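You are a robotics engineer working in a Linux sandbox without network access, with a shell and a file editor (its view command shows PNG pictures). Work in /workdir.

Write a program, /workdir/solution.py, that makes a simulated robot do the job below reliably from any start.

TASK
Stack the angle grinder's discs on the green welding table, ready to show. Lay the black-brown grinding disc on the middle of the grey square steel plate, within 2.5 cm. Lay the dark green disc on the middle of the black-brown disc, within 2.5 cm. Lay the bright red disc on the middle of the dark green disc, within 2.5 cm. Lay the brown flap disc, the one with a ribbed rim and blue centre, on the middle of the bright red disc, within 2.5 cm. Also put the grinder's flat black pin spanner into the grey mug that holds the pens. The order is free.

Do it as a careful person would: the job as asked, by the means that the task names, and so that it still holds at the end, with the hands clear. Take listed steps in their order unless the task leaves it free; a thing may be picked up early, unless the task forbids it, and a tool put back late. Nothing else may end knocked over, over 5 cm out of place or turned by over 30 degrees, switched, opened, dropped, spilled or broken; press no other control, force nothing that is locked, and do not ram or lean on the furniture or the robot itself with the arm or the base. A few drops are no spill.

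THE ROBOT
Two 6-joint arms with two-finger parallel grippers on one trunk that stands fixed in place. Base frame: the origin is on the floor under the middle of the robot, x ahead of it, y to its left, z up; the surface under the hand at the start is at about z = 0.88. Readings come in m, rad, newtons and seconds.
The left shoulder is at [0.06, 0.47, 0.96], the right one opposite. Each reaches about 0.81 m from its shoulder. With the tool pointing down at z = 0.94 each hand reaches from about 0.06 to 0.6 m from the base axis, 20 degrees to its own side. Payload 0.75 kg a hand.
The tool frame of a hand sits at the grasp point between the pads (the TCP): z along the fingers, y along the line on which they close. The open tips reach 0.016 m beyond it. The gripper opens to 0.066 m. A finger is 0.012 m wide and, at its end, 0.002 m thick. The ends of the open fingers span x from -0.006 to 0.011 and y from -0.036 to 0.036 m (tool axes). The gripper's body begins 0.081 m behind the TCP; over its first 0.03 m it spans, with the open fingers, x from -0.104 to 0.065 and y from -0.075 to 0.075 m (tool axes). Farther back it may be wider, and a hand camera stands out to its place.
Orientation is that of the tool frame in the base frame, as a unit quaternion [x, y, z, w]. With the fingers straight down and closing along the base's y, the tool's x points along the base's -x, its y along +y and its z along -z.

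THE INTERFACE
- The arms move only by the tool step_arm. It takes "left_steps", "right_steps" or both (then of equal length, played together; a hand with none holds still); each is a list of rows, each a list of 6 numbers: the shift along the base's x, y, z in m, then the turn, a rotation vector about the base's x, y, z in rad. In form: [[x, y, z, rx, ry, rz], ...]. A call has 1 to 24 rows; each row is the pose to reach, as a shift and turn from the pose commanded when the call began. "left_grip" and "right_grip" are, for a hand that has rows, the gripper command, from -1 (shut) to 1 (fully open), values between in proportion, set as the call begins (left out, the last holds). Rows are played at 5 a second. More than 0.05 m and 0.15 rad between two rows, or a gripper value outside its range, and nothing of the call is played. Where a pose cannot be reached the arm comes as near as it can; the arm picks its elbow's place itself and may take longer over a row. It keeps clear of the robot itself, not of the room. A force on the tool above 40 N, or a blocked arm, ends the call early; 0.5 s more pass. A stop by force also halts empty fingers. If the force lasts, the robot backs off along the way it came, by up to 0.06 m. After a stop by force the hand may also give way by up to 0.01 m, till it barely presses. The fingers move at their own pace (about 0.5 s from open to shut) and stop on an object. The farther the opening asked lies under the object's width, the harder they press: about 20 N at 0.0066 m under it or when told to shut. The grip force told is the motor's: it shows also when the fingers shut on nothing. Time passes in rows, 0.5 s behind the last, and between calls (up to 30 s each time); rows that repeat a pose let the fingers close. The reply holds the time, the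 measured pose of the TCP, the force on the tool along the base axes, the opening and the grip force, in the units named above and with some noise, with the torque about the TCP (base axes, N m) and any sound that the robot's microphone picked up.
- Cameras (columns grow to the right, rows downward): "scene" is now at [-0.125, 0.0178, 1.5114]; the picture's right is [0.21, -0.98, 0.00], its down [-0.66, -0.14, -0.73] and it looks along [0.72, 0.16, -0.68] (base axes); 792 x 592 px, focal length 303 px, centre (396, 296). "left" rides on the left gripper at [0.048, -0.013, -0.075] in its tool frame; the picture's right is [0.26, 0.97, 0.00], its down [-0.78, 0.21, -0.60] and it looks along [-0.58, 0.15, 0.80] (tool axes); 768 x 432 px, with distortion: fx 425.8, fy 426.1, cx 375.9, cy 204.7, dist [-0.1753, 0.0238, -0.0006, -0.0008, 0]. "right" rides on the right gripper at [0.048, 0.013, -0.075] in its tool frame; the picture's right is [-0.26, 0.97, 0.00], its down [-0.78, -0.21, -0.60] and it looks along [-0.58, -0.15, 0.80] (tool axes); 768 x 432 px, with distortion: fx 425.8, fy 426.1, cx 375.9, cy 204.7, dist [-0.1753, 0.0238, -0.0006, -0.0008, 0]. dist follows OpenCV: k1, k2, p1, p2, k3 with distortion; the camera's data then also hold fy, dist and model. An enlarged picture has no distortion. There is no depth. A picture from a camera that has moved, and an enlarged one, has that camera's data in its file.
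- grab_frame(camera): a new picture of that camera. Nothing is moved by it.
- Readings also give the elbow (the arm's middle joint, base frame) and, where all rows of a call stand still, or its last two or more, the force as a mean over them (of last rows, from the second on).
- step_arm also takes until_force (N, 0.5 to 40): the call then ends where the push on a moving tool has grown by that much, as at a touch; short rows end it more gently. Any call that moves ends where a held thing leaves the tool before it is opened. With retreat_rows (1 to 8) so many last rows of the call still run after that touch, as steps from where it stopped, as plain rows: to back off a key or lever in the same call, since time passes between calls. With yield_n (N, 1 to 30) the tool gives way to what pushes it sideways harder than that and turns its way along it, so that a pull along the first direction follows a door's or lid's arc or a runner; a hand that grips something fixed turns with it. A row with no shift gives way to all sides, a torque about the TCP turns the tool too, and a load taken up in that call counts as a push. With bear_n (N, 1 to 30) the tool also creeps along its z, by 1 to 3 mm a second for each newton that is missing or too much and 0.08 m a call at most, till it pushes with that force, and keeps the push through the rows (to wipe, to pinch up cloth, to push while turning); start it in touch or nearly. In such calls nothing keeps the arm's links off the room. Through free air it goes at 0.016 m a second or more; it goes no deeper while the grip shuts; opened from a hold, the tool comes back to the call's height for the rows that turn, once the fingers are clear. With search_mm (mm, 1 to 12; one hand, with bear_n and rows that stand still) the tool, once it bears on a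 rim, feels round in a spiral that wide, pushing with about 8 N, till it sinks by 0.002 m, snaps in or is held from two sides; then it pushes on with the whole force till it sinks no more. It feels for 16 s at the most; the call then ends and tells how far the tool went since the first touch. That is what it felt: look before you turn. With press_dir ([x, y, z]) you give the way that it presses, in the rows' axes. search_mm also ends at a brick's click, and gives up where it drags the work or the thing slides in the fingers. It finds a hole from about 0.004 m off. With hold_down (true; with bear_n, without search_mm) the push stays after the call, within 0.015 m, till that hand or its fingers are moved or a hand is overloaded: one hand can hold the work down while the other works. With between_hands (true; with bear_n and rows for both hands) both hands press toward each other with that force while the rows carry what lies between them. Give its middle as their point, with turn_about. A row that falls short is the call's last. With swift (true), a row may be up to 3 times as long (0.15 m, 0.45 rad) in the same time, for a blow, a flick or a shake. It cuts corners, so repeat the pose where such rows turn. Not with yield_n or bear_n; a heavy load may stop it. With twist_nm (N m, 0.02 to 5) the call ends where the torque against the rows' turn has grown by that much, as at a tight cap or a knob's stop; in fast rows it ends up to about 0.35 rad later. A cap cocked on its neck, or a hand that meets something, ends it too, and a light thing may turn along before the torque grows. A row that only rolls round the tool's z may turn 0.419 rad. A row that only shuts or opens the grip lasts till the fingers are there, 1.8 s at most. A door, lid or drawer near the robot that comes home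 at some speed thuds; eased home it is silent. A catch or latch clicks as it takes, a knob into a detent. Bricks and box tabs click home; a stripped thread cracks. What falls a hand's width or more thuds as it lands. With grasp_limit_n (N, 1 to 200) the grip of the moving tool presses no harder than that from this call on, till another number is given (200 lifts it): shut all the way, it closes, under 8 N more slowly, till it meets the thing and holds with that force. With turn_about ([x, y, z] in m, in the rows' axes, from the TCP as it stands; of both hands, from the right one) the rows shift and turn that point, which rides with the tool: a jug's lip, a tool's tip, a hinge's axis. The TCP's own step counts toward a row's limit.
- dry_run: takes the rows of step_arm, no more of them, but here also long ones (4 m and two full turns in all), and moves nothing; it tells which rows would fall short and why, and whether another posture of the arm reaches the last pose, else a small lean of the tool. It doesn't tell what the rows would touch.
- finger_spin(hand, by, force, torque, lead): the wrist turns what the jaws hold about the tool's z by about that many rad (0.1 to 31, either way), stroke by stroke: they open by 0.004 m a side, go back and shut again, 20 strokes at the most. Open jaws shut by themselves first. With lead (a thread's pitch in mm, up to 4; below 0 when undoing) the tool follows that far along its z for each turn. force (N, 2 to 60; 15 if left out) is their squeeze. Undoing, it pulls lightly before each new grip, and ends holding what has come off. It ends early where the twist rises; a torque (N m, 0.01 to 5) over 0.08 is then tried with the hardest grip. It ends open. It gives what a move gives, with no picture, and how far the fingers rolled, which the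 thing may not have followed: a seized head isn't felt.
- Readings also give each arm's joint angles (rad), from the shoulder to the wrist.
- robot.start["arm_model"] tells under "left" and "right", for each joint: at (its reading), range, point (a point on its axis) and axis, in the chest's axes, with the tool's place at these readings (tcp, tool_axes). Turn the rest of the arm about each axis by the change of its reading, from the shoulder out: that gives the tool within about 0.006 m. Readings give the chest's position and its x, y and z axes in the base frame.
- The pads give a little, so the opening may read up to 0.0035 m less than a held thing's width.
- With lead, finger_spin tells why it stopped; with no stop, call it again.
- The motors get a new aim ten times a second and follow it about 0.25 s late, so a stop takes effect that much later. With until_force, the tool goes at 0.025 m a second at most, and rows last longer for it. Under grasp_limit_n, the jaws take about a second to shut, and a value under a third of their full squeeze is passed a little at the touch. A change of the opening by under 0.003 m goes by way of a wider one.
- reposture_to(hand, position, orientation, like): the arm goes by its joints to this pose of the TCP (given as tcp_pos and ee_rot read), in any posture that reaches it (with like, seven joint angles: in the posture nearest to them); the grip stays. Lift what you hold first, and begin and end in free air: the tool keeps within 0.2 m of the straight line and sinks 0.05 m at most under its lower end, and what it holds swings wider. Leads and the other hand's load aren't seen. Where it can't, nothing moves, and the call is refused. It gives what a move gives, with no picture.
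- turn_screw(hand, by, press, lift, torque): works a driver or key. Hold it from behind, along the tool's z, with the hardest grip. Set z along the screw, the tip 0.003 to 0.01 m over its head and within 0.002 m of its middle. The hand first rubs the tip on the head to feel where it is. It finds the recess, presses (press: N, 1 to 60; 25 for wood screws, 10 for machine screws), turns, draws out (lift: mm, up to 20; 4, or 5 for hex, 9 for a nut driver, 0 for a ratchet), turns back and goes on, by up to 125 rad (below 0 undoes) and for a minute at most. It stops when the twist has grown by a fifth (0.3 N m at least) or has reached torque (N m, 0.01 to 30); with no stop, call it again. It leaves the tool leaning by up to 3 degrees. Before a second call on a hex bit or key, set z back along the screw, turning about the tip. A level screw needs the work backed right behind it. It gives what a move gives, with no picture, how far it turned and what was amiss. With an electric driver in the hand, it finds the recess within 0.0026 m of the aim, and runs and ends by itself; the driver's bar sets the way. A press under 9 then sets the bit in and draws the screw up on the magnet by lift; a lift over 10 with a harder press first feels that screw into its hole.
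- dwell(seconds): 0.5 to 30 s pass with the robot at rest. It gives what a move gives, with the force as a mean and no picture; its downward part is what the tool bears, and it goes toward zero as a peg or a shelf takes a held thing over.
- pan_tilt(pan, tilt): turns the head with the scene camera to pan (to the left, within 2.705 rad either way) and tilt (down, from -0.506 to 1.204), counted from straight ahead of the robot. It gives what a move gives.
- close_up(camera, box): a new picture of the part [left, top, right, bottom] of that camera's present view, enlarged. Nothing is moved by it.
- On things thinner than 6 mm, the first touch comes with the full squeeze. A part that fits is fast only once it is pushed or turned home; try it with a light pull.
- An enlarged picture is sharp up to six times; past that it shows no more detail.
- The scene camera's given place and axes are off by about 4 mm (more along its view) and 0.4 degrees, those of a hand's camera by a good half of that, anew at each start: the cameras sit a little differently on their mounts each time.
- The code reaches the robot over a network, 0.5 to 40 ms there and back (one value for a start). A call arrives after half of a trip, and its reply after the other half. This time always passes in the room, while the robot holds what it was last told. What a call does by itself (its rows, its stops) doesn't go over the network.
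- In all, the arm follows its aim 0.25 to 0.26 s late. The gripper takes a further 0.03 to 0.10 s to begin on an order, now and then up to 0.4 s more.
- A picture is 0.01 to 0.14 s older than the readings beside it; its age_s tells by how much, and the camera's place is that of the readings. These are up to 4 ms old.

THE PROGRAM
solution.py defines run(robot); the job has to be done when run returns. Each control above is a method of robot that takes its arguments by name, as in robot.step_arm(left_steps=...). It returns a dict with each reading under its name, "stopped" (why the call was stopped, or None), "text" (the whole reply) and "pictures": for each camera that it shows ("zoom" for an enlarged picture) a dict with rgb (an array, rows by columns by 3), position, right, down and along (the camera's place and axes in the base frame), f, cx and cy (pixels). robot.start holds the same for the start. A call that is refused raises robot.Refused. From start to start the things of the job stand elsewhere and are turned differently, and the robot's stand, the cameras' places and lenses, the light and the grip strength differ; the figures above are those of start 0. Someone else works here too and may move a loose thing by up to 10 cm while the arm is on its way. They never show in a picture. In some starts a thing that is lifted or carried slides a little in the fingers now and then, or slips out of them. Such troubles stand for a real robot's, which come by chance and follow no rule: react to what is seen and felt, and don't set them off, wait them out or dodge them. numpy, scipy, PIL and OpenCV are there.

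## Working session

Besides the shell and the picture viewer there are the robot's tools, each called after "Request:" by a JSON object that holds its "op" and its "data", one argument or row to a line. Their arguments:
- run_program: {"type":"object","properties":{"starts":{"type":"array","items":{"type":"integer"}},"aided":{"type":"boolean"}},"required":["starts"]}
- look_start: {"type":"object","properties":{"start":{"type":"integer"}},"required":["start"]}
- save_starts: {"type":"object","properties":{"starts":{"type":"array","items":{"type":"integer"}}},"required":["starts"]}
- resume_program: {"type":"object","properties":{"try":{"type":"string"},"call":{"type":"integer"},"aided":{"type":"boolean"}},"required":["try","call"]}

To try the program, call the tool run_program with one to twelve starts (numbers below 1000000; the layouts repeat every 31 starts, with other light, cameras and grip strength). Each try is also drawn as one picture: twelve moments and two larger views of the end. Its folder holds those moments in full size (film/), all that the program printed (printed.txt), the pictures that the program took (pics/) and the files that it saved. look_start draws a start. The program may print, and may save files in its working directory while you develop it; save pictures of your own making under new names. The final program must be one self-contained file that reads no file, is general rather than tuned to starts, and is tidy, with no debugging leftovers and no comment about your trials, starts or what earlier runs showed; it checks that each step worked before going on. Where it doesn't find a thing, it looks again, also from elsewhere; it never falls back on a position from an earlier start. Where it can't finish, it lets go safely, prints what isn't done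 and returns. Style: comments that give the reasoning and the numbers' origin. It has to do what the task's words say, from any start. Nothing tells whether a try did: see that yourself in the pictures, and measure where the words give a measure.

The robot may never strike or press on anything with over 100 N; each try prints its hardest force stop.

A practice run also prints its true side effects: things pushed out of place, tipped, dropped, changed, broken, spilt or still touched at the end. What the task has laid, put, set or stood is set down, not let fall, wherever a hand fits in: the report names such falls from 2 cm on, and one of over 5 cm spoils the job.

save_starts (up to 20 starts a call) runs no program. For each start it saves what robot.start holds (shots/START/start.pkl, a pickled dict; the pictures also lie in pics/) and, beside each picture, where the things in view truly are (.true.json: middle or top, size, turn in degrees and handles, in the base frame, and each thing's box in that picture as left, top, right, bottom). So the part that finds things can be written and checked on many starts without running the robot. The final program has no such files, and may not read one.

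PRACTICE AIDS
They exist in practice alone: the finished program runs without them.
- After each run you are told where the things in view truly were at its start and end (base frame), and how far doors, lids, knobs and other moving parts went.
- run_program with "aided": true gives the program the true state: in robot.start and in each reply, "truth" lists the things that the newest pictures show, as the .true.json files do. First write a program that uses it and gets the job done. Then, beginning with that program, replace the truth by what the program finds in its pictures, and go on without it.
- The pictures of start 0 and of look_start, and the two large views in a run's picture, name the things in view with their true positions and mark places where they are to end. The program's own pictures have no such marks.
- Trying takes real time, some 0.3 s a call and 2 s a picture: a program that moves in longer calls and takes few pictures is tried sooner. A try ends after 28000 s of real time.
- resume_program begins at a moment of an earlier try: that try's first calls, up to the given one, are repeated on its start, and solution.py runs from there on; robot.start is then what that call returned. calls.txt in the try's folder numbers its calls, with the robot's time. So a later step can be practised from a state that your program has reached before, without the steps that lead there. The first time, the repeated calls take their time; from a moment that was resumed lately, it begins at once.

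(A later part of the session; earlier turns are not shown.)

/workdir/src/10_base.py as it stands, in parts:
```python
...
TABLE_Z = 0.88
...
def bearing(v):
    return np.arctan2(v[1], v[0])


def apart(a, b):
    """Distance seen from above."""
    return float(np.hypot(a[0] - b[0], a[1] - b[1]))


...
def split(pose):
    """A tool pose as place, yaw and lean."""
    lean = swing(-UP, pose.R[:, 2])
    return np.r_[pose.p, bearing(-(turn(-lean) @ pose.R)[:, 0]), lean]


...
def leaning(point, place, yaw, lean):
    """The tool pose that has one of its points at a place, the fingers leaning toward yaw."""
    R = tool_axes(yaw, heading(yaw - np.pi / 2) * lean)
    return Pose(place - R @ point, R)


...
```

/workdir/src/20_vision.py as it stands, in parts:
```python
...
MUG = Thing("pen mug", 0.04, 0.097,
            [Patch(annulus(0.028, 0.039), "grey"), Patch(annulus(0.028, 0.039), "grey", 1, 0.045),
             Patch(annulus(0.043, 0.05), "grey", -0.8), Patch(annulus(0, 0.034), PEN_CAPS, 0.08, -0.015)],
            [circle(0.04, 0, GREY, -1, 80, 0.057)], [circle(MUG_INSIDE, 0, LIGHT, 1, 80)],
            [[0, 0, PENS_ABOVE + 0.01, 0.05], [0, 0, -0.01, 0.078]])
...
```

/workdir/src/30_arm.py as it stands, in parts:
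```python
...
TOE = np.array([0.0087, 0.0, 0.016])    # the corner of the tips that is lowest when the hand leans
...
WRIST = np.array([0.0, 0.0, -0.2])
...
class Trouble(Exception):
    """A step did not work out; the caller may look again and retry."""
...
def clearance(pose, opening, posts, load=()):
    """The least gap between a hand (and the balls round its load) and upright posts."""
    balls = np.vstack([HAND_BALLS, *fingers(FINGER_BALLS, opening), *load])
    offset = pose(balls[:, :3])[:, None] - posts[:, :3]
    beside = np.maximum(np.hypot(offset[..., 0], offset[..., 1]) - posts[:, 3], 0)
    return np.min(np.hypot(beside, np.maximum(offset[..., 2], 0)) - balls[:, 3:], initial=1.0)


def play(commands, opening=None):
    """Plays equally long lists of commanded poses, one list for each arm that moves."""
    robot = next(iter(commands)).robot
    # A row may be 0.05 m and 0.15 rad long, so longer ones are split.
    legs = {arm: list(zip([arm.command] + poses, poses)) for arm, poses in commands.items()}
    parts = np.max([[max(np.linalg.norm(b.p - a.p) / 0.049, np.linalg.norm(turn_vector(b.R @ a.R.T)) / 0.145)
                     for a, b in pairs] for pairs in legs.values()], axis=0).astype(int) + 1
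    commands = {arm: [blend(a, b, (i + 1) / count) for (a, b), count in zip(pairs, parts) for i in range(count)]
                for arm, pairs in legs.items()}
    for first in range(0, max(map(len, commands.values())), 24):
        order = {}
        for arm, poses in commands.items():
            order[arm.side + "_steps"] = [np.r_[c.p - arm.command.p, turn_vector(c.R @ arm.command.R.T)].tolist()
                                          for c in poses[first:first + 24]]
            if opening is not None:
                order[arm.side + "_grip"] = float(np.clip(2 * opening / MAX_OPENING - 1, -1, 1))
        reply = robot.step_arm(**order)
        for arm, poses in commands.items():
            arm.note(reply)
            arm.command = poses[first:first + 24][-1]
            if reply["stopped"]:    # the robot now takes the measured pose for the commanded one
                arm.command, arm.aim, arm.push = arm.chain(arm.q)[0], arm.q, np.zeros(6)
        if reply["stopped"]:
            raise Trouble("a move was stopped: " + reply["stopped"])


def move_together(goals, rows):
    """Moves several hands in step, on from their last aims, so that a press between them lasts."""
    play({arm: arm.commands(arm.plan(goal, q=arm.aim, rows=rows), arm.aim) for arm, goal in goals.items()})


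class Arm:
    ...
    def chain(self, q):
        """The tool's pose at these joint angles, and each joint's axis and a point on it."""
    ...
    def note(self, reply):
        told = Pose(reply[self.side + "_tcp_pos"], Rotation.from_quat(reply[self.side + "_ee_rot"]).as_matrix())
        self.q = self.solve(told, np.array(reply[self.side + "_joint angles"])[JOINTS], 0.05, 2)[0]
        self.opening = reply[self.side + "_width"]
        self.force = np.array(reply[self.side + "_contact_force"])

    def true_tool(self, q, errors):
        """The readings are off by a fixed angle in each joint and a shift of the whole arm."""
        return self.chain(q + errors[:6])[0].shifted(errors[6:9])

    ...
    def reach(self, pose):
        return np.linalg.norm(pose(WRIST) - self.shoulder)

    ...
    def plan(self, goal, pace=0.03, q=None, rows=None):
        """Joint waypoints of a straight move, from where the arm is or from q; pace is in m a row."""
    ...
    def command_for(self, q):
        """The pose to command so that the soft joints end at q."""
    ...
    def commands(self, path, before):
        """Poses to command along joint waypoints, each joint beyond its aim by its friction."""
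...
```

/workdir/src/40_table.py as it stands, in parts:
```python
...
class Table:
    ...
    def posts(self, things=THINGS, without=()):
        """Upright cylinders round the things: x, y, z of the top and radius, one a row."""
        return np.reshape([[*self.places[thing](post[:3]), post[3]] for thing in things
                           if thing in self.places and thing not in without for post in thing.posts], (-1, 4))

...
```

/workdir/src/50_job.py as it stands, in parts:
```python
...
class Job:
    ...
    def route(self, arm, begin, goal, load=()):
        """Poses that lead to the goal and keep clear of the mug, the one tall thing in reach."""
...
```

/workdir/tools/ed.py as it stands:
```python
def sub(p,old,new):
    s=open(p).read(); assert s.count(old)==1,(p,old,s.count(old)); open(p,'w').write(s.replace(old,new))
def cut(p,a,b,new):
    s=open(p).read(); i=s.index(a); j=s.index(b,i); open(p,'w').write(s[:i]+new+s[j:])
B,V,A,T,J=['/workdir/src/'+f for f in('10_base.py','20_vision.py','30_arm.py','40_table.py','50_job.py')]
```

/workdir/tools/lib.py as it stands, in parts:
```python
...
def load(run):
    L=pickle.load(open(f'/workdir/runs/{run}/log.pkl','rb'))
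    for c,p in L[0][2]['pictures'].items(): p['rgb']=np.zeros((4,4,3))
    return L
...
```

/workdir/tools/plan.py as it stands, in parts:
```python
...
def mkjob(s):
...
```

```bash
cd /workdir && python3 - <<'E'
exec(open('tools/lib.py').read())
import re
for d in sorted(glob.glob('runs/0*_start*/log.pkl')):
    run=d.split('/')[1]
    try: L=load(run)
    except Exception as e: continue
    prev=None
    for nm,k,r in L:
        if nm=='step_arm':
            if 'out of reach' in r['text']:
                line=[l for l in r['text'].split('\n') if 'out of reach' in l][0]; s=line.split()[0]
                print(run,k.get('n'),'rows',len(k.get(s+'_steps',[])),'dt %.1f'%(r['time_s']-prev['time_s']),'asked',np.array(k[s+'_steps'][-1][:3]).round(3),'went',(np.array(r[s+'_tcp_pos'])-prev[s+'_tcp_pos']).round(3),r[s+'_joint angles'][5],line[58:][:150])
                keys=[x for x in r if not x.startswith(('left_','right_'))]
        if 'time_s' in r and 'left_tcp_pos' in r: prev=r
print(keys)
E
```

```text
027_start31 193 rows 7 dt 1.7 asked [ 0.063  0.019 -0.003] went [ 0.062  0.018 -0.007] 1.93  row 6 (row 6: joint 6 at its end (1 is at the shoulder); short by 0.004 m and 0.0 rad)
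032_start31 31 rows 24 dt 2.6 asked [-0.155 -0.01  -0.017] went [-0.032 -0.005 -0.027] 0.063  row 8 (row 8: the arm can't take that pose from this posture; short by 0.009 m and 0.052 rad)
032_start31 33 rows 8 dt 0.8 asked [ 0.008 -0.     0.009] went [0. 0. 0.] 0.061  row 1 (row 1: the arm can't take that pose from this posture; short by 0.031 m and 0.087 rad)
032_start31 35 rows 6 dt 0.9 asked [0.123 0.001 0.012] went [0. 0. 0.] 0.059  row 1 (row 1: the arm can't take that pose from this posture; short by 0.034 m and 0.122 rad)
032_start31 49 rows 19 dt 1.9 asked [-0.122 -0.014 -0.027] went [-0.017 -0.001 -0.008] 0.054  row 5 (row 5: the arm can't take that pose from this posture; short by 0.006 m and 0.035 rad)
032_start31 50 rows 7 dt 0.7 asked [ 0.008 -0.     0.009] went [-0.001 -0.    -0.   ] 0.054  row 1 (row 1: the arm can't take that pose from this posture; short by 0.022 m and 0.087 rad)
032_start31 52 rows 6 dt 0.9 asked [0.094 0.003 0.011] went [0. 0. 0.] 0.052  row 1 (row 1: the arm can't take that pose from this posture; short by 0.029 m and 0.14 rad)
034_start74 333 rows 22 dt 1.6 asked [-0.14   0.023 -0.011] went [-0.005  0.002 -0.012] 0.028  row 5 (row 5: the arm can't take that pose from this posture; short by 0.008 m and 0.035 rad)
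034_start74 334 rows 8 dt 2.6 asked [ 0.008 -0.001  0.009] went [ 0.012 -0.003 -0.002] 0.042  row 7 (row 7: the arm can't take that pose from this posture; short by 0.006 m and 0.017 rad)
['stopped', 'text', 'time_s', 'right hand out of reach, approached as far as the arm can', "right joints allow a turn about the tool's z of", 'chest position', 'chest axes', 'head pan, tilt', 'truth', 'pictures']
```

```bash
cd /workdir && grep -E 'FAKE|STEP|TROUBLE|fetch|carry|push|places|under' runs/034_start62/dbg.txt | cut -c1-150 | head -50
```

```text
[6]   places stee(439,-3,6) blac(374,392,5) dark(316,-49,5) red (363,-281,6) flap(307,108,11) pin (376,-130,3) pen (559,-226,97)
[22]   places stee(439,-3,6) blac(374,392,5) dark(316,-49,5) red (363,-281,6) flap(307,108,11) pin (376,-130,3) pen (559,-226,97)
[22] STEP black-brown disc 1
[22]  carry black-brown disc left cost 2.6 [ 0.4391 -0.0036  0.891 ] leans 0.28 0.38 reach 0.539
[54]    under steel plate (31.8,) None
[54]   places stee*(439,-3,6) blac(439,-2,11) dark(316,-49,5) red (363,-281,6) flap(307,108,11) pin (376,-130,3) pen (559,-226,97)
[54] STEP dark green disc 1
[54]  carry dark green disc right cost 2.4 [ 0.4394 -0.0035  0.896 ] leans 0.28 0.38 reach 0.535
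[69] FAKE drop 0.8 [ 0.4164 -0.0459  0.9238]
[71] TROUBLE fake drop
[79]    under black-brown disc (390.0,) [ 0.4349 -0.0049  0.891 ]
[79]    under steel plate (21.0,) None
[79]   places stee*(439,-3,6) blac*(435,-4,11) dark(399,-20,16) red (363,-281,6) flap(307,108,11) pin (376,-130,3) pen (559,-226,97)
[79] STEP dark green disc 2
[79]  carry dark green disc right cost 2.5 [ 0.4349 -0.0049  0.896 ] leans 0.28 0.38 reach 0.531
[93] FAKE drop 0.0 [ 0.4316 -0.042   0.9216]
[95] TROUBLE fake drop
[102]    under black-brown disc (226.6,) [ 0.4365 -0.0067  0.891 ]
[102]    under steel plate (22.5,) None
[102]   places stee*(439,-3,6) blac*(436,-6,11) dark(418,-14,16) red (363,-281,6) flap(307,108,11) pin (376,-130,3) pen (559,-226,97)
[102] STEP dark green disc 3
[102]  carry dark green disc right cost 3.6 [ 0.4365 -0.0067  0.896 ] leans 0.28 0.38 reach 0.535
[114] FAKE drop 0.0 [ 0.4411 -0.0392  0.9191]
[116] TROUBLE fake drop
[123]    under black-brown disc (149.0,) [ 0.4365 -0.0065  0.891 ]
[123]    under steel plate (48.9,) None
[123]   places stee*(439,-3,6) blac*(437,-6,11) dark(425,-12,16) red (363,-281,6) flap(307,108,11) pin (376,-130,3) pen (559,-226,97)
[123] STEP red disc 1
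[123]  carry red disc right cost 1.8 [ 0.4245 -0.0125  0.902 ] leans 0.28 0.38 reach 0.520
[151]    under dark green disc (0.0,) None
[151]    under black-brown disc (36.6,) None
[151]    under steel plate (57.5,) None
[151]   places stee*(439,-3,6) blac*(437,-6,11) dark*(425,-12,16) red (422,-7,22) flap(307,108,11) pin (376,-130,3) pen (559,-226,97)
[151] STEP flap disc 1
[195] FAKE flap drop [0.3471 0.0677 0.925 ]
[195] TROUBLE fake drop
[203]    under dark green disc (0.0,) None
[203]    under black-brown disc (35.5,) None
[203]    under steel plate (3.7,) None
[204]   places stee*(439,-3,6) blac*(437,-6,11) dark*(425,-12,16) red (422,-8,22) flap(342,68,22) pin (376,-130,3) pen (559,-226,97)
[204] STEP flap disc 2
[204]  push left cost 0.9 0.0 [0.32  0.06  0.891] [ 0.4112  0.094   0.898  -0.9591 -0.2865 -0.201   0.    ]
[220]    under dark green disc (0.0,) None
[220]    under black-brown disc (35.4,) None
[220]    under steel plate (4.9,) None
[221]   places stee*(439,-3,6) blac*(437,-6,11) dark*(425,-12,16) red (422,-8,22) flap(331,63,11) pin (376,-130,3) pen (559,-226,97)
[221] STEP flap disc 3
[269]    under red disc (0.0,) None
[269]    under dark green disc (0.0,) None
[269]    under black-brown disc (0.0,) None
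```

```bash
cd /workdir && grep -E 'FAKE|STEP|TROUBLE|fetch|carry|push|places' runs/034_start68/dbg.txt | cut -c1-140 | head -70
```

```text
[6]   places stee(443,44,6) blac(362,357,5) dark(298,-2,5) red (398,-415,6) flap(359,220,11) pin (391,-132,3) pen (579,-229,97)
[22]   places stee(443,44,6) blac(362,357,5) dark(298,-2,5) red (398,-415,6) flap(359,220,11) pin (391,-132,3) pen (579,-229,97)
[22] STEP black-brown disc 1
[22] FAKE move steel plate [-23.  36.   0.]
[22]  carry black-brown disc left cost 0.1 [0.42  0.08  0.891] leans 0.19 0.19 reach 0.505
[35] TROUBLE a move was stopped: stopped in row 1 (left hand): the held thing left the tool; the commanded pose is now the measured one
[42]   places stee(443,44,6) blac(351,350,5) dark(298,-2,5) red (398,-415,6) flap(359,220,11) pin (391,-132,3) pen (579,-229,97)
[42] STEP black-brown disc 2
[42]  carry black-brown disc left cost 1.1 [0.4433 0.0437 0.891 ] leans 0.28 0.28 reach 0.526
[55] FAKE drop 0.64 [0.3782 0.151  0.9189]
[57] TROUBLE fake drop
[64]   places stee(443,44,6) blac(406,169,14) dark(298,-2,5) red (398,-415,6) flap(359,220,11) pin (391,-132,3) pen (579,-229,97)
[64] STEP black-brown disc 3
[64]  carry black-brown disc left cost 1.5 [0.4433 0.0438 0.891 ] leans 0.28 0.28 reach 0.527
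[76] FAKE drop 0.38 [0.4273 0.1675 0.9206]
[78] TROUBLE fake drop
[85]   places stee(443,44,6) blac(426,139,5) dark(298,-2,5) red (398,-415,6) flap(359,220,11) pin (391,-132,3) pen (579,-229,97)
[85] STEP black-brown disc 4
[85]  carry black-brown disc left cost 1.6 [0.4434 0.0437 0.891 ] leans 0.28 0.28 reach 0.527
[111]   places stee*(443,44,6) blac(443,43,11) dark(298,-2,5) red (398,-415,6) flap(359,220,11) pin (391,-132,3) pen (579,-229,97)
[111] STEP dark green disc 1
[111] FAKE move dark green disc [ 2. 23.  0.]
[111]  carry dark green disc left cost 1.2 [0.4428 0.0431 0.896 ] leans 0.28 0.28 reach 0.528
[139]   places stee*(443,44,6) blac*(443,43,11) dark(443,42,16) red (398,-415,6) flap(359,220,11) pin (391,-132,3) pen (579,-229,97)
[139] STEP red disc 1
[139]  carry red disc right cost 0.0 [ 0.28  -0.02   0.886] leans 0.10 0.10 reach 0.500
[169]   places stee*(443,44,6) blac*(443,43,11) dark(443,42,16) red (280,-18,6) flap(359,220,11) pin (391,-132,3) pen (579,-228,97)
[169] STEP red disc 2
[169]  carry red disc left cost 1.3 [0.443  0.0417 0.902 ] leans 0.28 0.28 reach 0.530
[198]   places stee*(443,44,6) blac*(443,43,11) dark*(443,42,16) red (444,42,22) flap(359,220,11) pin (391,-132,3) pen (579,-229,97)
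[198] STEP flap disc 1
[198]  push left cost 1.1 0.066 [0.3   0.1   0.891] [ 0.3815  0.2668  0.8971 -2.0252 -0.1348  0.0658  0.    ]
[214]   places stee*(443,44,6) blac*(443,43,11) dark*(443,42,16) red (444,42,22) flap(300,100,11) pin (391,-132,3) pen (579,-229,97)
[214] STEP flap disc 2
[257] FAKE flap drop [0.3762 0.0691 0.925 ]
[257] TROUBLE fake drop
[266]   places stee*(443,44,6) blac*(443,43,11) dark*(443,42,16) red *(444,41,22) flap(372,69,30) pin (391,-132,3) pen (579,-228,97)
[266] STEP flap disc 3
[266]  push left cost 3.4 0.0 [0.32  0.02  0.891] [ 0.422   0.1157  0.8982 -0.9097 -0.4341 -0.3377  0.    ]
[282]   places stee*(443,44,6) blac*(443,43,11) dark*(443,42,16) red (437,23,22) flap(323,29,24) pin (391,-132,3) pen (579,-228,97)
[282] STEP red disc 3
[282]  carry red disc left cost 3.0 [0.443  0.0417 0.902 ] leans 0.28 0.28 reach 0.531
[310]   places stee*(433,21,6) blac*(433,21,11) dark*(433,21,16) red (445,43,22) flap(320,35,17) pin (391,-132,3) pen (579,-229,97)
[310] STEP red disc 4
[310]  carry red disc left cost 3.0 [0.4334 0.021  0.902 ] leans 0.28 0.38 reach 0.522
[343]   places stee*(433,21,6) blac*(433,21,11) dark*(433,21,16) red (435,21,22) flap(319,34,15) pin (391,-132,3) pen (579,-229,97)
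[343] STEP flap disc 4
[343]  push left cost 0.7 0.066 [ 0.3   -0.02   0.891] [ 0.3355  0.0841  0.8971 -1.8995 -0.142   0.0484  0.    ]
[359]   places stee*(433,21,6) blac*(433,21,11) dark*(433,21,16) red (435,19,22) flap(302,-18,11) pin (391,-132,3) pen (579,-229,97)
[359] STEP flap disc 5
[416]   places stee*(433,21,6) blac*(433,21,11) dark*(433,21,16) red *(435,19,22) flap(436,19,33) pin (391,-132,3) pen (579,-229,97)
[416] STEP pin spanner 1
[433] FAKE drop 0.8 [ 0.4082 -0.2839  1.0567]
[435] TROUBLE fake drop
[442]   places stee*(433,21,6) blac*(433,21,11) dark*(433,21,16) red *(435,19,22) flap(436,19,33) pin (380,-221,3) pen (579,-228,97)
[442] STEP pin spanner 2
[482]   places stee*(433,21,6) blac*(433,21,11) dark*(433,21,16) red *(435,19,22) flap(436,19,33) pin ?(380,-221,3) pen (579,-228,97)
```

```bash
cd /workdir && cat src/20_vision.py
```

```text
# ---------------------------------------------------------------- seeing

TABLE_COLOUR = np.array([0.845, 1.0, 0.82], np.float32)   # the paint, with its green set to 1
PALE, TABLE, LIGHT, BLUE, BROWN, GREY = range(6)


def develop(picture, paints):
    """A view with exposure and colour cast taken out by the table's paint, and its edge features.

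    Sheen tints the paint in some views, so the cast is the median over the camera's list of paints.
    """
    view = View(picture)
    rgb = cv2.GaussianBlur(view.rgb, (0, 0), 0.8)
    few = rgb[::4, ::4].reshape(-1, 3)
    r, g, b = few.T
    paint = few[(2 * g > 1.1 * (r + b + 8)) & (abs(r - b) < 0.14 * g)]
    if len(paint) > 100:
        paints.append(np.median(paint, axis=0))
    known = np.array(paints or [110 * TABLE_COLOUR])
    view.colour = rgb * TABLE_COLOUR / (np.median(known / known[:, 1:2], axis=0) * known[-1, 1])
    r, g, b = np.moveaxis(view.colour, -1, 0)
    view.features = [view.colour.min(axis=-1), 5 * np.maximum(g - np.maximum(r, b), 0), g.copy(),
                     np.maximum(b - r, 0), 2 * np.maximum(r - g, -0.2),
                     np.clip(3 * np.log((2 * b + 0.1) / (r + g + 0.1)), -0.5, 0.25)]
    return view


def circle(radius, z, feature, rise, count, depth=0.0):
    """Edge points, one a row: place, outward direction, feature, its sign outward, depth of the side."""
    out = heading(np.linspace(0, 2 * np.pi, count, endpoint=False))
    return np.c_[out * radius + UP * z, out, np.tile([feature, rise, depth], (count, 1))]


def polygon(corners, z, feature, rise, depth):
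    """Edge points every 3 mm round anticlockwise corners."""
    corners = np.c_[corners, np.full(len(corners), z)]
    rows = []
    for a, b in zip(corners, np.roll(corners, -1, axis=0)):
        for p in np.linspace(a, b, int(np.linalg.norm(b - a) / 0.003 + 1.5))[1:-1]:
            rows.append(np.r_[p, np.cross(unit(b - a), UP), feature, rise, depth])
    return np.array(rows)


def fit_edges(view, edges, guess, slack, reaches):
    """Moves a thing's pose until its edges lie on those in the picture."""
    slack = np.asarray(slack, float)
    x = np.zeros(6)

    def pose_at(x):
        return Pose(guess.p + x[:3] * slack[:3], turn(x[3:] * slack[3:]) @ guess.R)

    for reach in reaches:
        pose = pose_at(x)
        local, out = edges[:, :3].copy(), edges[:, 3:6]
        # Where a side faces the camera, the outline is that side's lower edge.
        local[:, 2] -= edges[:, 8] * (np.sum((pose.inverse()(view.pose.p) - local) * out, axis=1) > 0)
        at = view.project(pose(local))
        tangent = unit(view.project(pose(local + 1e-4 * np.cross(UP, out))) - at + 1e-12)
        normal = tangent[:, ::-1] * [1, -1]
        normal *= np.sign(np.sum((view.project(pose(local + 1e-4 * out)) - at) * normal, axis=1))[:, None]
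        span = max(reach * view.focal[0] / np.linalg.norm(pose.p - view.pose.p), 2.5)
        steps = np.arange(-span - 1.5, span + 1.6, 0.25)
        lines = (at[:, None] + steps[:, None] * normal[:, None]).astype(np.float32)
        values = np.zeros(lines.shape[:2])
        for feature in set(edges[:, 6]):
            own = edges[:, 6] == feature
            values[own] = cv2.remap(view.features[int(feature)], lines[own], None, cv2.INTER_CUBIC)
        rise = (values[:, 12:] - values[:, :-12]) * edges[:, 7:8]
        best = rise.argmax(axis=1)
        shown = cv2.remap(view.free, lines, None, cv2.INTER_NEAREST).min(axis=1) > 0
        found = shown & (rise.max(axis=1) > 0.08) & (best > 0) & (best < rise.shape[1] - 1)
        if found.sum() < 12:
            return guess, 0.0
        target = lines[np.arange(len(lines)), best + 6][found]
        soft = max(span / 6, 0.7)

        def misses(x):
            return np.sum((view.project(pose_at(x)(local[found])) - target) * normal[found], axis=1)

        def costs(x):
            m = misses(x)
            return np.r_[np.sign(m) * np.sqrt(np.log1p((m / soft) ** 2)), x]

        x = least_squares(costs, x, method="lm", xtol=1e-4, ftol=1e-4).x
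    fitting = np.sum(abs(misses(x)) < 1.5)
    view.dbg = (at, target, misses(x), edges[found])  # DEV
    return pose_at(x), fitting / max(shown.sum(), 0.4 * len(edges))


# Colours as ranges of log(red / green), log(blue / green) and brightness (the table's is 1).
COLOURS = {
    "table": ((-0.24, -0.09), (-0.30, -0.11), (0.5, 1.6)),
    "steel": ((-0.10, 0.15), (-0.10, 0.15), (1.05, 9.0)),
    "black-brown": ((-0.02, 0.14), (-0.05, 0.06), (0.45, 0.95)),
    "dark green": ((-0.90, -0.20), (-0.09, 0.08), (0.40, 1.2)),
    "red": ((0.55, 2.00), (-0.70, 0.00), (0.40, 1.6)),
    "brown": ((0.20, 0.55), (-0.15, 0.02), (0.35, 1.4)),
    "pale blue": ((-1.50, -0.03), (0.06, 0.80), (0.85, 9.0)),
    "plate": ((-0.22, 0.00), (0.05, 0.28), (0.60, 2.2)),
    "black": ((-0.10, 0.12), (-0.10, 0.16), (0.05, 0.56)),
    "grey": ((-0.10, 0.05), (-0.03, 0.13), (0.20, 3.0)),
    "yellow cap": ((-0.10, 0.35), (-4.00, -0.55), (0.50, 9.0)),
    "blue cap": ((-3.00, -0.35), (0.25, 1.50), (0.30, 9.0)),
    "green cap": ((-3.00, -0.45), (-1.00, -0.15), (0.30, 9.0)),
}
PEN_CAPS = ("yellow cap", "blue cap", "green cap")


def likeness(colour, name):
    """From 0 to 1 for each pixel: how well it lies within the ranges of a colour, or of one of several."""
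    if isinstance(name, tuple):
        return np.max([likeness(colour, each) for each in name], axis=0)
    r, g, b = np.moveaxis(colour + 0.03, -1, 0)
    like = 1.0
    for value, (low, high), blur in zip((np.log(r / g), np.log(b / g), g - 0.03), COLOURS[name], (0.05, 0.05, 0.1)):
        like = like * np.clip(np.minimum(value - low, high - value) / blur + 0.5, 0, 1)
    return like.astype(np.float32)


def annulus(inner, outer):
    return lambda x, y: (np.hypot(x, y) >= inner) & (np.hypot(x, y) <= outer)


def square(half):
    return lambda x, y: np.maximum(abs(x), abs(y)) <= half


def tee(grown):
    return lambda x, y: (((abs(x) <= 0.059 + grown) & (abs(y) <= 0.011 + grown))
                         | ((abs(x + 0.051) <= 0.008 + grown) & (abs(y) <= 0.02 + grown)))


def between(inner, outer):
    return lambda x, y: outer(x, y) & ~inner(x, y)


# A region of a thing, so far under its top, of which this share has a colour (negative: lacks it).
Patch = namedtuple("Patch", "region colour share depth", defaults=(1.0, 0.0))


@dataclass(eq=False)
class Thing:
    """What a thing looks like. Its frame sits in the middle of its top."""
    name: str
    radius: float
    height: float       # of its top over the table
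    patches: list       # the first one has the main colour
    core: list          # edges that can be told from afar, fitted first
    edges: list         # further edges
    posts: list         # upright cylinders round it: x, y, z of the top, radius
    period: float = 0   # the turn after which it looks the same; 0 for a round thing


def grinding_disc(colour, radius, height):
    return Thing(colour + " disc", radius, height,
                 [Patch(annulus(0.021, 0.9 * radius), colour), Patch(annulus(0.0125, 0.0172), "steel")],
                 [circle(BORE, 0, PALE, 1, 40), circle(0.0187, 0, PALE, -1, 60)],
                 [circle(radius, 0, TABLE, 1, 100, height)], [[0, 0, 0, radius]])


# Sizes as measured on the things. Grinding discs have a 22 mm bore in a 37 mm steel ring.
BORE = 0.011
BLACK = grinding_disc("black-brown", 0.0575, 0.005)
GREEN = grinding_disc("dark green", 0.055, 0.005)
RED = grinding_disc("red", 0.0575, 0.006)
# The flap disc's label looks white in a bright picture. It lies in a well, so on the near side the
# flaps make its outline.
FLAP = Thing("flap disc", 0.0575, 0.011,
             [Patch(annulus(0.035, 0.054), "brown"), Patch(annulus(0.014, 0.027), ("pale blue", "steel"), 1, 0.005)],
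             [circle(0.0312, -0.0078, PALE, -1, 80, -0.0056), circle(0.0571, -0.001, BROWN, -1, 120, 0.0017)],
             [circle(0.016, -0.0037, BLUE, -1, 50, 0.001)], [[0, 0, 0, 0.0575]])
# The plate is 100 mm square; its blue-grey face ends at a pale bevel.
CORNERS = np.array([[1, 1], [-1, 1], [-1, -1], [1, -1]])
PLATE = Thing("steel plate", 0.071, 0.006,
              [Patch(square(0.047), "plate"), Patch(between(square(0.055), square(0.063)), "plate", -1)],
              [polygon(0.0492 * CORNERS, 0, BLUE, -1, 0)], [],
              [[0, 0, 0, 0.05]] + [[x, y, 0, 0.022] for x, y in 0.032 * CORNERS], np.pi / 2)
# The spanner's x runs from its head (16 by 40 mm) along its shaft (102 by 22 mm) to its foot.
# Its edges are rounded, so its outline lies 0.3 mm inside these sizes.
HALF_TEE = np.array([[0.0587, 0.0107], [-0.0433, 0.0107], [-0.0433, 0.0197], [-0.0587, 0.0197]])
SPANNER = Thing("pin spanner", 0.062, 0.003,
                [Patch(tee(-0.002), "black"), Patch(between(tee(0.004), tee(0.011)), "black", -1)],
                [polygon(np.vstack([HALF_TEE, HALF_TEE[::-1] * [1, -1]]), -0.0005, LIGHT, 1, 0.0023)], [],
                [[x, 0, 0, 0.013] for x in np.linspace(-0.03, 0.048, 6)]
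                + [[-0.05, y, 0, 0.011] for y in (-0.011, 0.011)], 2 * np.pi)
FOOT, HEAD = np.array([0.059, 0.0, -0.0015]), 0.04     # the middle of the foot, the width of the head
# The mug is 92 mm tall, stands on a 5 mm sheet and is grey for its upper 57 mm. Its posts
# take in the pens and, on whichever side it is, the handle.
MUG_INSIDE, MUG_DEPTH, PENS_ABOVE = 0.0365, 0.087, 0.043
MUG = Thing("pen mug", 0.04, 0.097,
            [Patch(annulus(0.028, 0.039), "grey"), Patch(annulus(0.028, 0.039), "grey", 1, 0.045),
             Patch(annulus(0.043, 0.05), "grey", -0.8), Patch(annulus(0, 0.034), PEN_CAPS, 0.08, -0.015)],
            [circle(0.04, 0, GREY, -1, 80, 0.057)], [circle(MUG_INSIDE, 0, LIGHT, 1, 80)],
            [[0, 0, PENS_ABOVE + 0.01, 0.05], [0, 0, -0.01, 0.078]])
STACK = [PLATE, BLACK, GREEN, RED, FLAP]
CELL = 0.002


def grid(half_x, half_y):
    x, y = (np.arange(-round(h / CELL), round(h / CELL) + 1) * CELL for h in (half_x, half_y))
    return np.stack(np.meshgrid(x, y, [0.0], indexing="ij"), axis=-1)[:, :, 0]


def sums(image, region, thing, yaw):
    """For each cell, the sum of an image over a region laid there at this yaw; and its count of cells."""
    local = grid(thing.radius + 0.02, thing.radius + 0.02) @ turn(UP * yaw)
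    kernel = region(local[..., 0], local[..., 1]).astype(np.float32)
    return cv2.filter2D(image, -1, kernel, borderType=cv2.BORDER_CONSTANT), kernel.sum()


def best_pose(thing, points, scores_at):
    """The highest score over a grid of places and a thing's yaws, and the pose that has it."""
    best = (-np.inf, None)
    for yaw in np.arange(0, max(thing.period, 0.01), np.radians(6)):
        scores = scores_at(yaw)
        if scores.max() > best[0]:
            best = (scores.max(), Pose(points[np.unravel_index(scores.argmax(), scores.shape)], turn(UP * yaw)))
    return best


def match_colours(view, thing, middle, half):
    """A score up to 1 for a thing's colour patches within a level rectangle, and the best pose."""
    points = grid(half[0] + thing.radius, half[1] + thing.radius) + middle
    images = []
    for patch in thing.patches:
        shown = view.shows(points - UP * patch.depth).astype(np.float32)
        like = likeness(view.sample(view.colour, points - UP * patch.depth), patch.colour)
        images.append(np.dstack([shown * (like if patch.share > 0 else 1 - like), shown]))

    def scores_at(yaw):
        scores = 1.0
        for patch, image in zip(thing.patches, images):
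            total, cells = sums(image, patch.region, thing, yaw)
            like, shown = np.moveaxis(total / cells, -1, 0)
            # What the picture does not show counts a little less than half.
            scores = scores * np.minimum(like / abs(patch.share) + 0.4 * (1 - shown), 1) * (shown > 0.3)
        return scores

    return best_pose(thing, points, scores_at)


def locate(view, thing, expected, half=(0.04, 0.04), rise=0.01, tilt=0.05, least=0.3):
    """A thing's pose near the expected one (None if it is not there) and a mark up to 1 for how well it fits.

    Its height and tilt may be off by about rise and tilt; its colours must score least or more.
    """
    score, pose = match_colours(view, thing, expected.p, half)
    view.q = (round(score, 2),)  # DEV
    if score < least:
        return None, 0.0
    slack = [0.02, 0.02, rise, tilt, tilt, 0.2 if thing.period else 1e-3]

    def refine(guess):
        guess = fit_edges(view, np.vstack(thing.core), guess, slack[:3] + [1e-3, 1e-3, slack[5]], [0.007, 0.004])[0]
        return fit_edges(view, np.vstack(thing.core + thing.edges), guess, slack, [0.004, 0.002, 0.001])

    guesses = [Pose(pose.p, turn(tilt_of(expected)) @ pose.R)] + [expected] * (apart(pose.p, expected.p) < 0.04)
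    if least == 0:          # the fit only finds edges from 7 mm off
        guesses += [expected.shifted(0.011 * way) for way in (0, *heading(np.arange(6) * np.pi / 3))]
    if thing is SPANNER:    # sheen greys parts of it, which shifts the colours' match along its shaft
        guesses += [pose.shifted(by * pose.R[:, 0]) for by in (-0.012, 0.012, -0.024, 0.024)]
    elif tilt > 0.1:        # the fit only finds a tilt from about 0.1 rad off
        guesses += [Pose(pose.p, turn(size * axis)) for size in (tilt, 2 * tilt) for axis in heading(np.arange(7) * 0.9)]
    pose, share = max(map(refine, guesses), key=lambda fit: fit[1])
    view.q = (round(score, 2), round(share, 2))  # DEV
    return (pose, score * share) if share > 0.35 else (None, 0.0)


def locate_under(view, thing, z, covers):
    """Where a covered thing lies, by what sticks out from under the discs on it; None if little does."""
    points = grid(0.14, 0.14) + np.r_[covers[0][1].p[:2], z]
    votes = (likeness(view.sample(view.colour, points), thing.patches[0].colour) - 0.5) * view.shows(points)
    rays = points - view.pose.p
    for cover, place in covers:
        for level in (place.p[2], place.p[2] - cover.height):
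            crossing = points + rays * (level - z) / rays[..., 2:]
            votes *= np.linalg.norm((crossing - place.p)[..., :2], axis=-1) > cover.radius + 0.002
    # The black-brown disc has its colour out to the rim and down its side.
    region = {PLATE: square(0.049), BLACK: annulus(0.021, BLACK.radius + 0.003)}.get(thing, thing.patches[0].region)
    score, pose = best_pose(thing, points, lambda yaw: sums(votes, region, thing, yaw)[0])
    view.q = (round(score, 1),)  # DEV
    return pose if 2 * score * CELL ** 2 > 6e-4 else None       # 6 square centimetres


def pen_caps(view, mug):
    """The points that the pens' caps take up over a mug seen from above."""
    points = grid(0.044, 0.044) + mug.p + UP * PENS_ABOVE / 2
    caps = (likeness(view.sample(view.colour, points), PEN_CAPS) > 0.5).astype(np.uint8)
    caps = caps & (cv2.blur(caps * 9, (3, 3)) > 4)
    return (points[caps > 0] - mug.p) * [1, 1, 0]


def rim_hidden(view, mug):
    """What length of a mug's bright rim is hidden by something black, seen from above."""
    points = mug(0.038 * heading(np.radians([np.arange(360)])))
    light = view.sample(view.colour, points).max(axis=-1)[view.shows(points)]
    # In shade the rim has over half of its usual brightness, the spanner under a third.
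    return np.radians(np.sum(light < 0.43 * np.median(light))) * 0.038
```

```bash
cd /workdir && cat tools/ed.py tools/plan.py dev/resume.py dev/exp_fetch.py; cat /tmp/r.py; cat build.sh
```

```text
def sub(p,old,new):
    s=open(p).read(); assert s.count(old)==1,(p,old,s.count(old)); open(p,'w').write(s.replace(old,new))
def cut(p,a,b,new):
    s=open(p).read(); i=s.index(a); j=s.index(b,i); open(p,'w').write(s[:i]+new+s[j:])
B,V,A,T,J=['/workdir/src/'+f for f in('10_base.py','20_vision.py','30_arm.py','40_table.py','50_job.py')]
exec(open('/workdir/tools/lib.py').read())
import time
def dbg(*a): pass
TN={PLATE:'square steel plate',BLACK:'worn grinding disc',GREEN:'green grinding disc',RED:'red grinding disc',FLAP:'flap disc',SPANNER:'pin spanner',MUG:'pen mug'}
def mkjob(s):
    st=pickle.load(open(f'/workdir/shots/{s}/start.pkl','rb')); tr={}
    for f in glob.glob(f'/workdir/shots/{s}/pics/*.true.json'):
        for t in json.load(open(f))['things']: tr[t['name']]=t
    Table.face=lambda self,*a: setattr(self,'scene',View(st['pictures']['scene']))
    j=Job(Fake(st)); T=j.table
    for t,n in TN.items():
        if n not in tr: print(s,'no',n); continue
        T.places[t]=Pose(np.r_[tr[n]['centre'][:2],TABLE_Z+t.height]+[0,.018*(t is MUG),0],turn(UP*np.radians(tr[n]['yaw']+90)))
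    T.seen=set(T.places)
    c=grid(*WORK_HALF)+WORK_MIDDLE; dx=T.places[SPANNER].p[0]-.381 if SPANNER in T.places else 0
    T.front=.226+dx; T.bare=(c[...,0]>.226+dx)&(c[...,0]<.495+dx)
    return j
if __name__=='__main__':
  for s in (list(map(int,sys.argv[1:])) or range(20)):
    j=mkjob(s); T=j.table; out=[]
    if len(T.places)<7 and set(STACK)-set(T.places): continue
    def carry(thing,goal,plan):
        ln=lambda p:np.linalg.norm(split(p)[4:])
        out.append('%s%s %.1f %.2f/%.2f %d/%d'%(thing.name[0],plan.arm.side[0].upper(),plan.cost,ln(plan.pick),ln(plan.lay),1e3*plan.arm.reach(T.places[thing]*plan.pick),1e3*plan.arm.reach(goal*plan.lay))); T.places[thing]=goal
    j.carry=carry; t0=time.time()
    for u,d in zip(STACK,STACK[1:4]):
        g=Pose(T.places[u].p+UP*d.height)
        while T.places[d] is not g: j.move_disc(d,g)
    a,b=j.plan_stance(T.places[FLAP].p),j.plan_stance(g.p+UP*.011)
    print(s,g.p[:2],' | '.join(out),'| flap',T.places[FLAP].p[:2],'%.1f %.1f'%(a[0],b[0]),'%.0fs'%(time.time()-t0))
def resumed(run,call,setup):
    _init=Job.__init__
    def init(self,robot):
        L=pickle.load(open(f'/workdir/runs/{run}/log.pkl','rb')); robot.start=L[0][2]
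        for p in robot.start['pictures'].values(): p['rgb']=np.zeros((4,4,3))
        robot.log[0]=('start',{},robot.strip(robot.start))
        _init(self,robot)
        for a in self.arms:
            for name,k,r in L[1:]:
                if name=='step_arm' and a.side+'_steps' in k and k['n']<=call:
                    s=np.array(k[a.side+'_steps'][-1]); a.command=Pose(a.command.p+s[:3],turn(s[3:])@a.command.R); a.note(r); a.aim=a.q
                    if r['stopped']: a.command=a.chain(a.q)[0]
        setup(self)
    Job.__init__=init
def setup(self):
    T=self.table
    for t,z in zip(STACK,(6,11,16,22)): T.places[t]=Pose(np.array([*PXY,z])/1e3+UP*.88)
    T.covered={PLATE,BLACK,GREEN,RED}; T.handled=STACK[1:]+[SPANNER]
PXY=(441,-6); resumed('027_start31',214,setup)
#!/bin/sh
cd /workdir; cat src/*.py dev/common.py $1 dev/log.py > solution.py; python3 -m py_compile solution.py
```

```bash
cd /workdir && python3 - <<'E'
exec(open('tools/ed.py').read())
cut(A,"        for arm, poses in commands.items():\n            arm.note(reply)","\n\ndef move_together",
'''        short = max(arm.arrive(reply, poses[first:first + 24][-1]) for arm, poses in commands.items())
        if reply["stopped"] or short > 0.015:
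            raise Trouble("a move ended early: " + (reply["stopped"] or "a pose was out of reach"))
''')
sub(A,'''    def true_tool(self, q, errors):''','''    def arrive(self, reply, wanted):
        """Keeps track of the commanded pose, from which the next rows count; gives how far it fell short."""
        self.note(reply)
        self.command = wanted
        if reply["stopped"]:                        # the robot now takes the measured pose for it
            self.command, self.aim, self.push = self.chain(self.q)[0], self.q, np.zeros(6)
        elif "out of reach" in reply["text"]:       # the call ends at the last pose that the arm could take
            self.command, self.aim = self.command_for(self.q), self.q
        return max(np.linalg.norm(self.command(point) - wanted(point)) for point in (TOE, WRIST))

    def true_tool(self, q, errors):''')
E
python3 - <<'E'
exec(open('/workdir/tools/plan.py').read().split("if __name__")[0])
j=mkjob(12); T=j.table
for z in (0.005,0.097):
  for y in np.linspace(-0.45,0.45,6):
    for x in (0.3,0.48):
        spot=np.array([x,y,TABLE_Z+z]); arm=min(j.arms,key=lambda a:apart(a.shoulder,spot))
        arm.q=arm.plan(arm.parked)[-1]
        g=leaning([-0.09,0,0.23],spot,bearing(spot-arm.shoulder),0.1)
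        try: j.route(arm,arm.tool,g); ok='ok'
        except Trouble as e: ok='NO'
        print(z,x,round(y,2),ok,g.p,'reach %.3f'%arm.reach(g),'gap %.3f'%clearance(g,.066,T.posts([MUG])))
E
```

```text
0.005 0.3 -0.45 ok [ 0.1879 -0.4593  1.1049] reach 0.360 gap 0.396
0.005 0.48 -0.45 ok [ 0.3676 -0.4554  1.1049] reach 0.449 gap 0.287
0.005 0.3 -0.27 ok [ 0.2136 -0.342   1.1049] reach 0.388 gap 0.320
0.005 0.48 -0.27 ok [ 0.3784 -0.3184  1.1049] reach 0.478 gap 0.192
0.005 0.3 -0.09 ok [ 0.2399 -0.1851  1.1049] reach 0.468 gap 0.281
0.005 0.48 -0.09 ok [ 0.3966 -0.1655  1.1049] reach 0.554 gap 0.153
0.005 0.3 0.09 ok [0.2399 0.1851 1.1049] reach 0.468 gap 0.395
0.005 0.48 0.09 ok [0.3966 0.1655 1.1049] reach 0.554 gap 0.293
0.005 0.3 0.27 ok [0.2136 0.342  1.1049] reach 0.388 gap 0.518
0.005 0.48 0.27 ok [0.3784 0.3184 1.1049] reach 0.478 gap 0.435
0.005 0.3 0.45 ok [0.1879 0.4593 1.1049] reach 0.360 gap 0.635
0.005 0.48 0.45 ok [0.3676 0.4554 1.1049] reach 0.449 gap 0.546
0.097 0.3 -0.45 ok [ 0.1879 -0.4593  1.1969] reach 0.449 gap 0.440
0.097 0.48 -0.45 ok [ 0.3676 -0.4554  1.1969] reach 0.522 gap 0.331
0.097 0.3 -0.27 ok [ 0.2136 -0.342   1.1969] reach 0.471 gap 0.372
0.097 0.48 -0.27 ok [ 0.3784 -0.3184  1.1969] reach 0.548 gap 0.267
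0.097 0.3 -0.09 ok [ 0.2399 -0.1851  1.1969] reach 0.539 gap 0.327
0.097 0.48 -0.09 NO [ 0.3966 -0.1655  1.1969] reach 0.615 gap 0.208
0.097 0.3 0.09 ok [0.2399 0.1851 1.1969] reach 0.539 gap 0.439
0.097 0.48 0.09 NO [0.3966 0.1655 1.1969] reach 0.615 gap 0.349
0.097 0.3 0.27 ok [0.2136 0.342  1.1969] reach 0.471 gap 0.555
0.097 0.48 0.27 ok [0.3784 0.3184 1.1969] reach 0.548 gap 0.476
0.097 0.3 0.45 ok [0.1879 0.4593 1.1969] reach 0.449 gap 0.672
0.097 0.48 0.45 ok [0.3676 0.4554 1.1969] reach 0.522 gap 0.583
```

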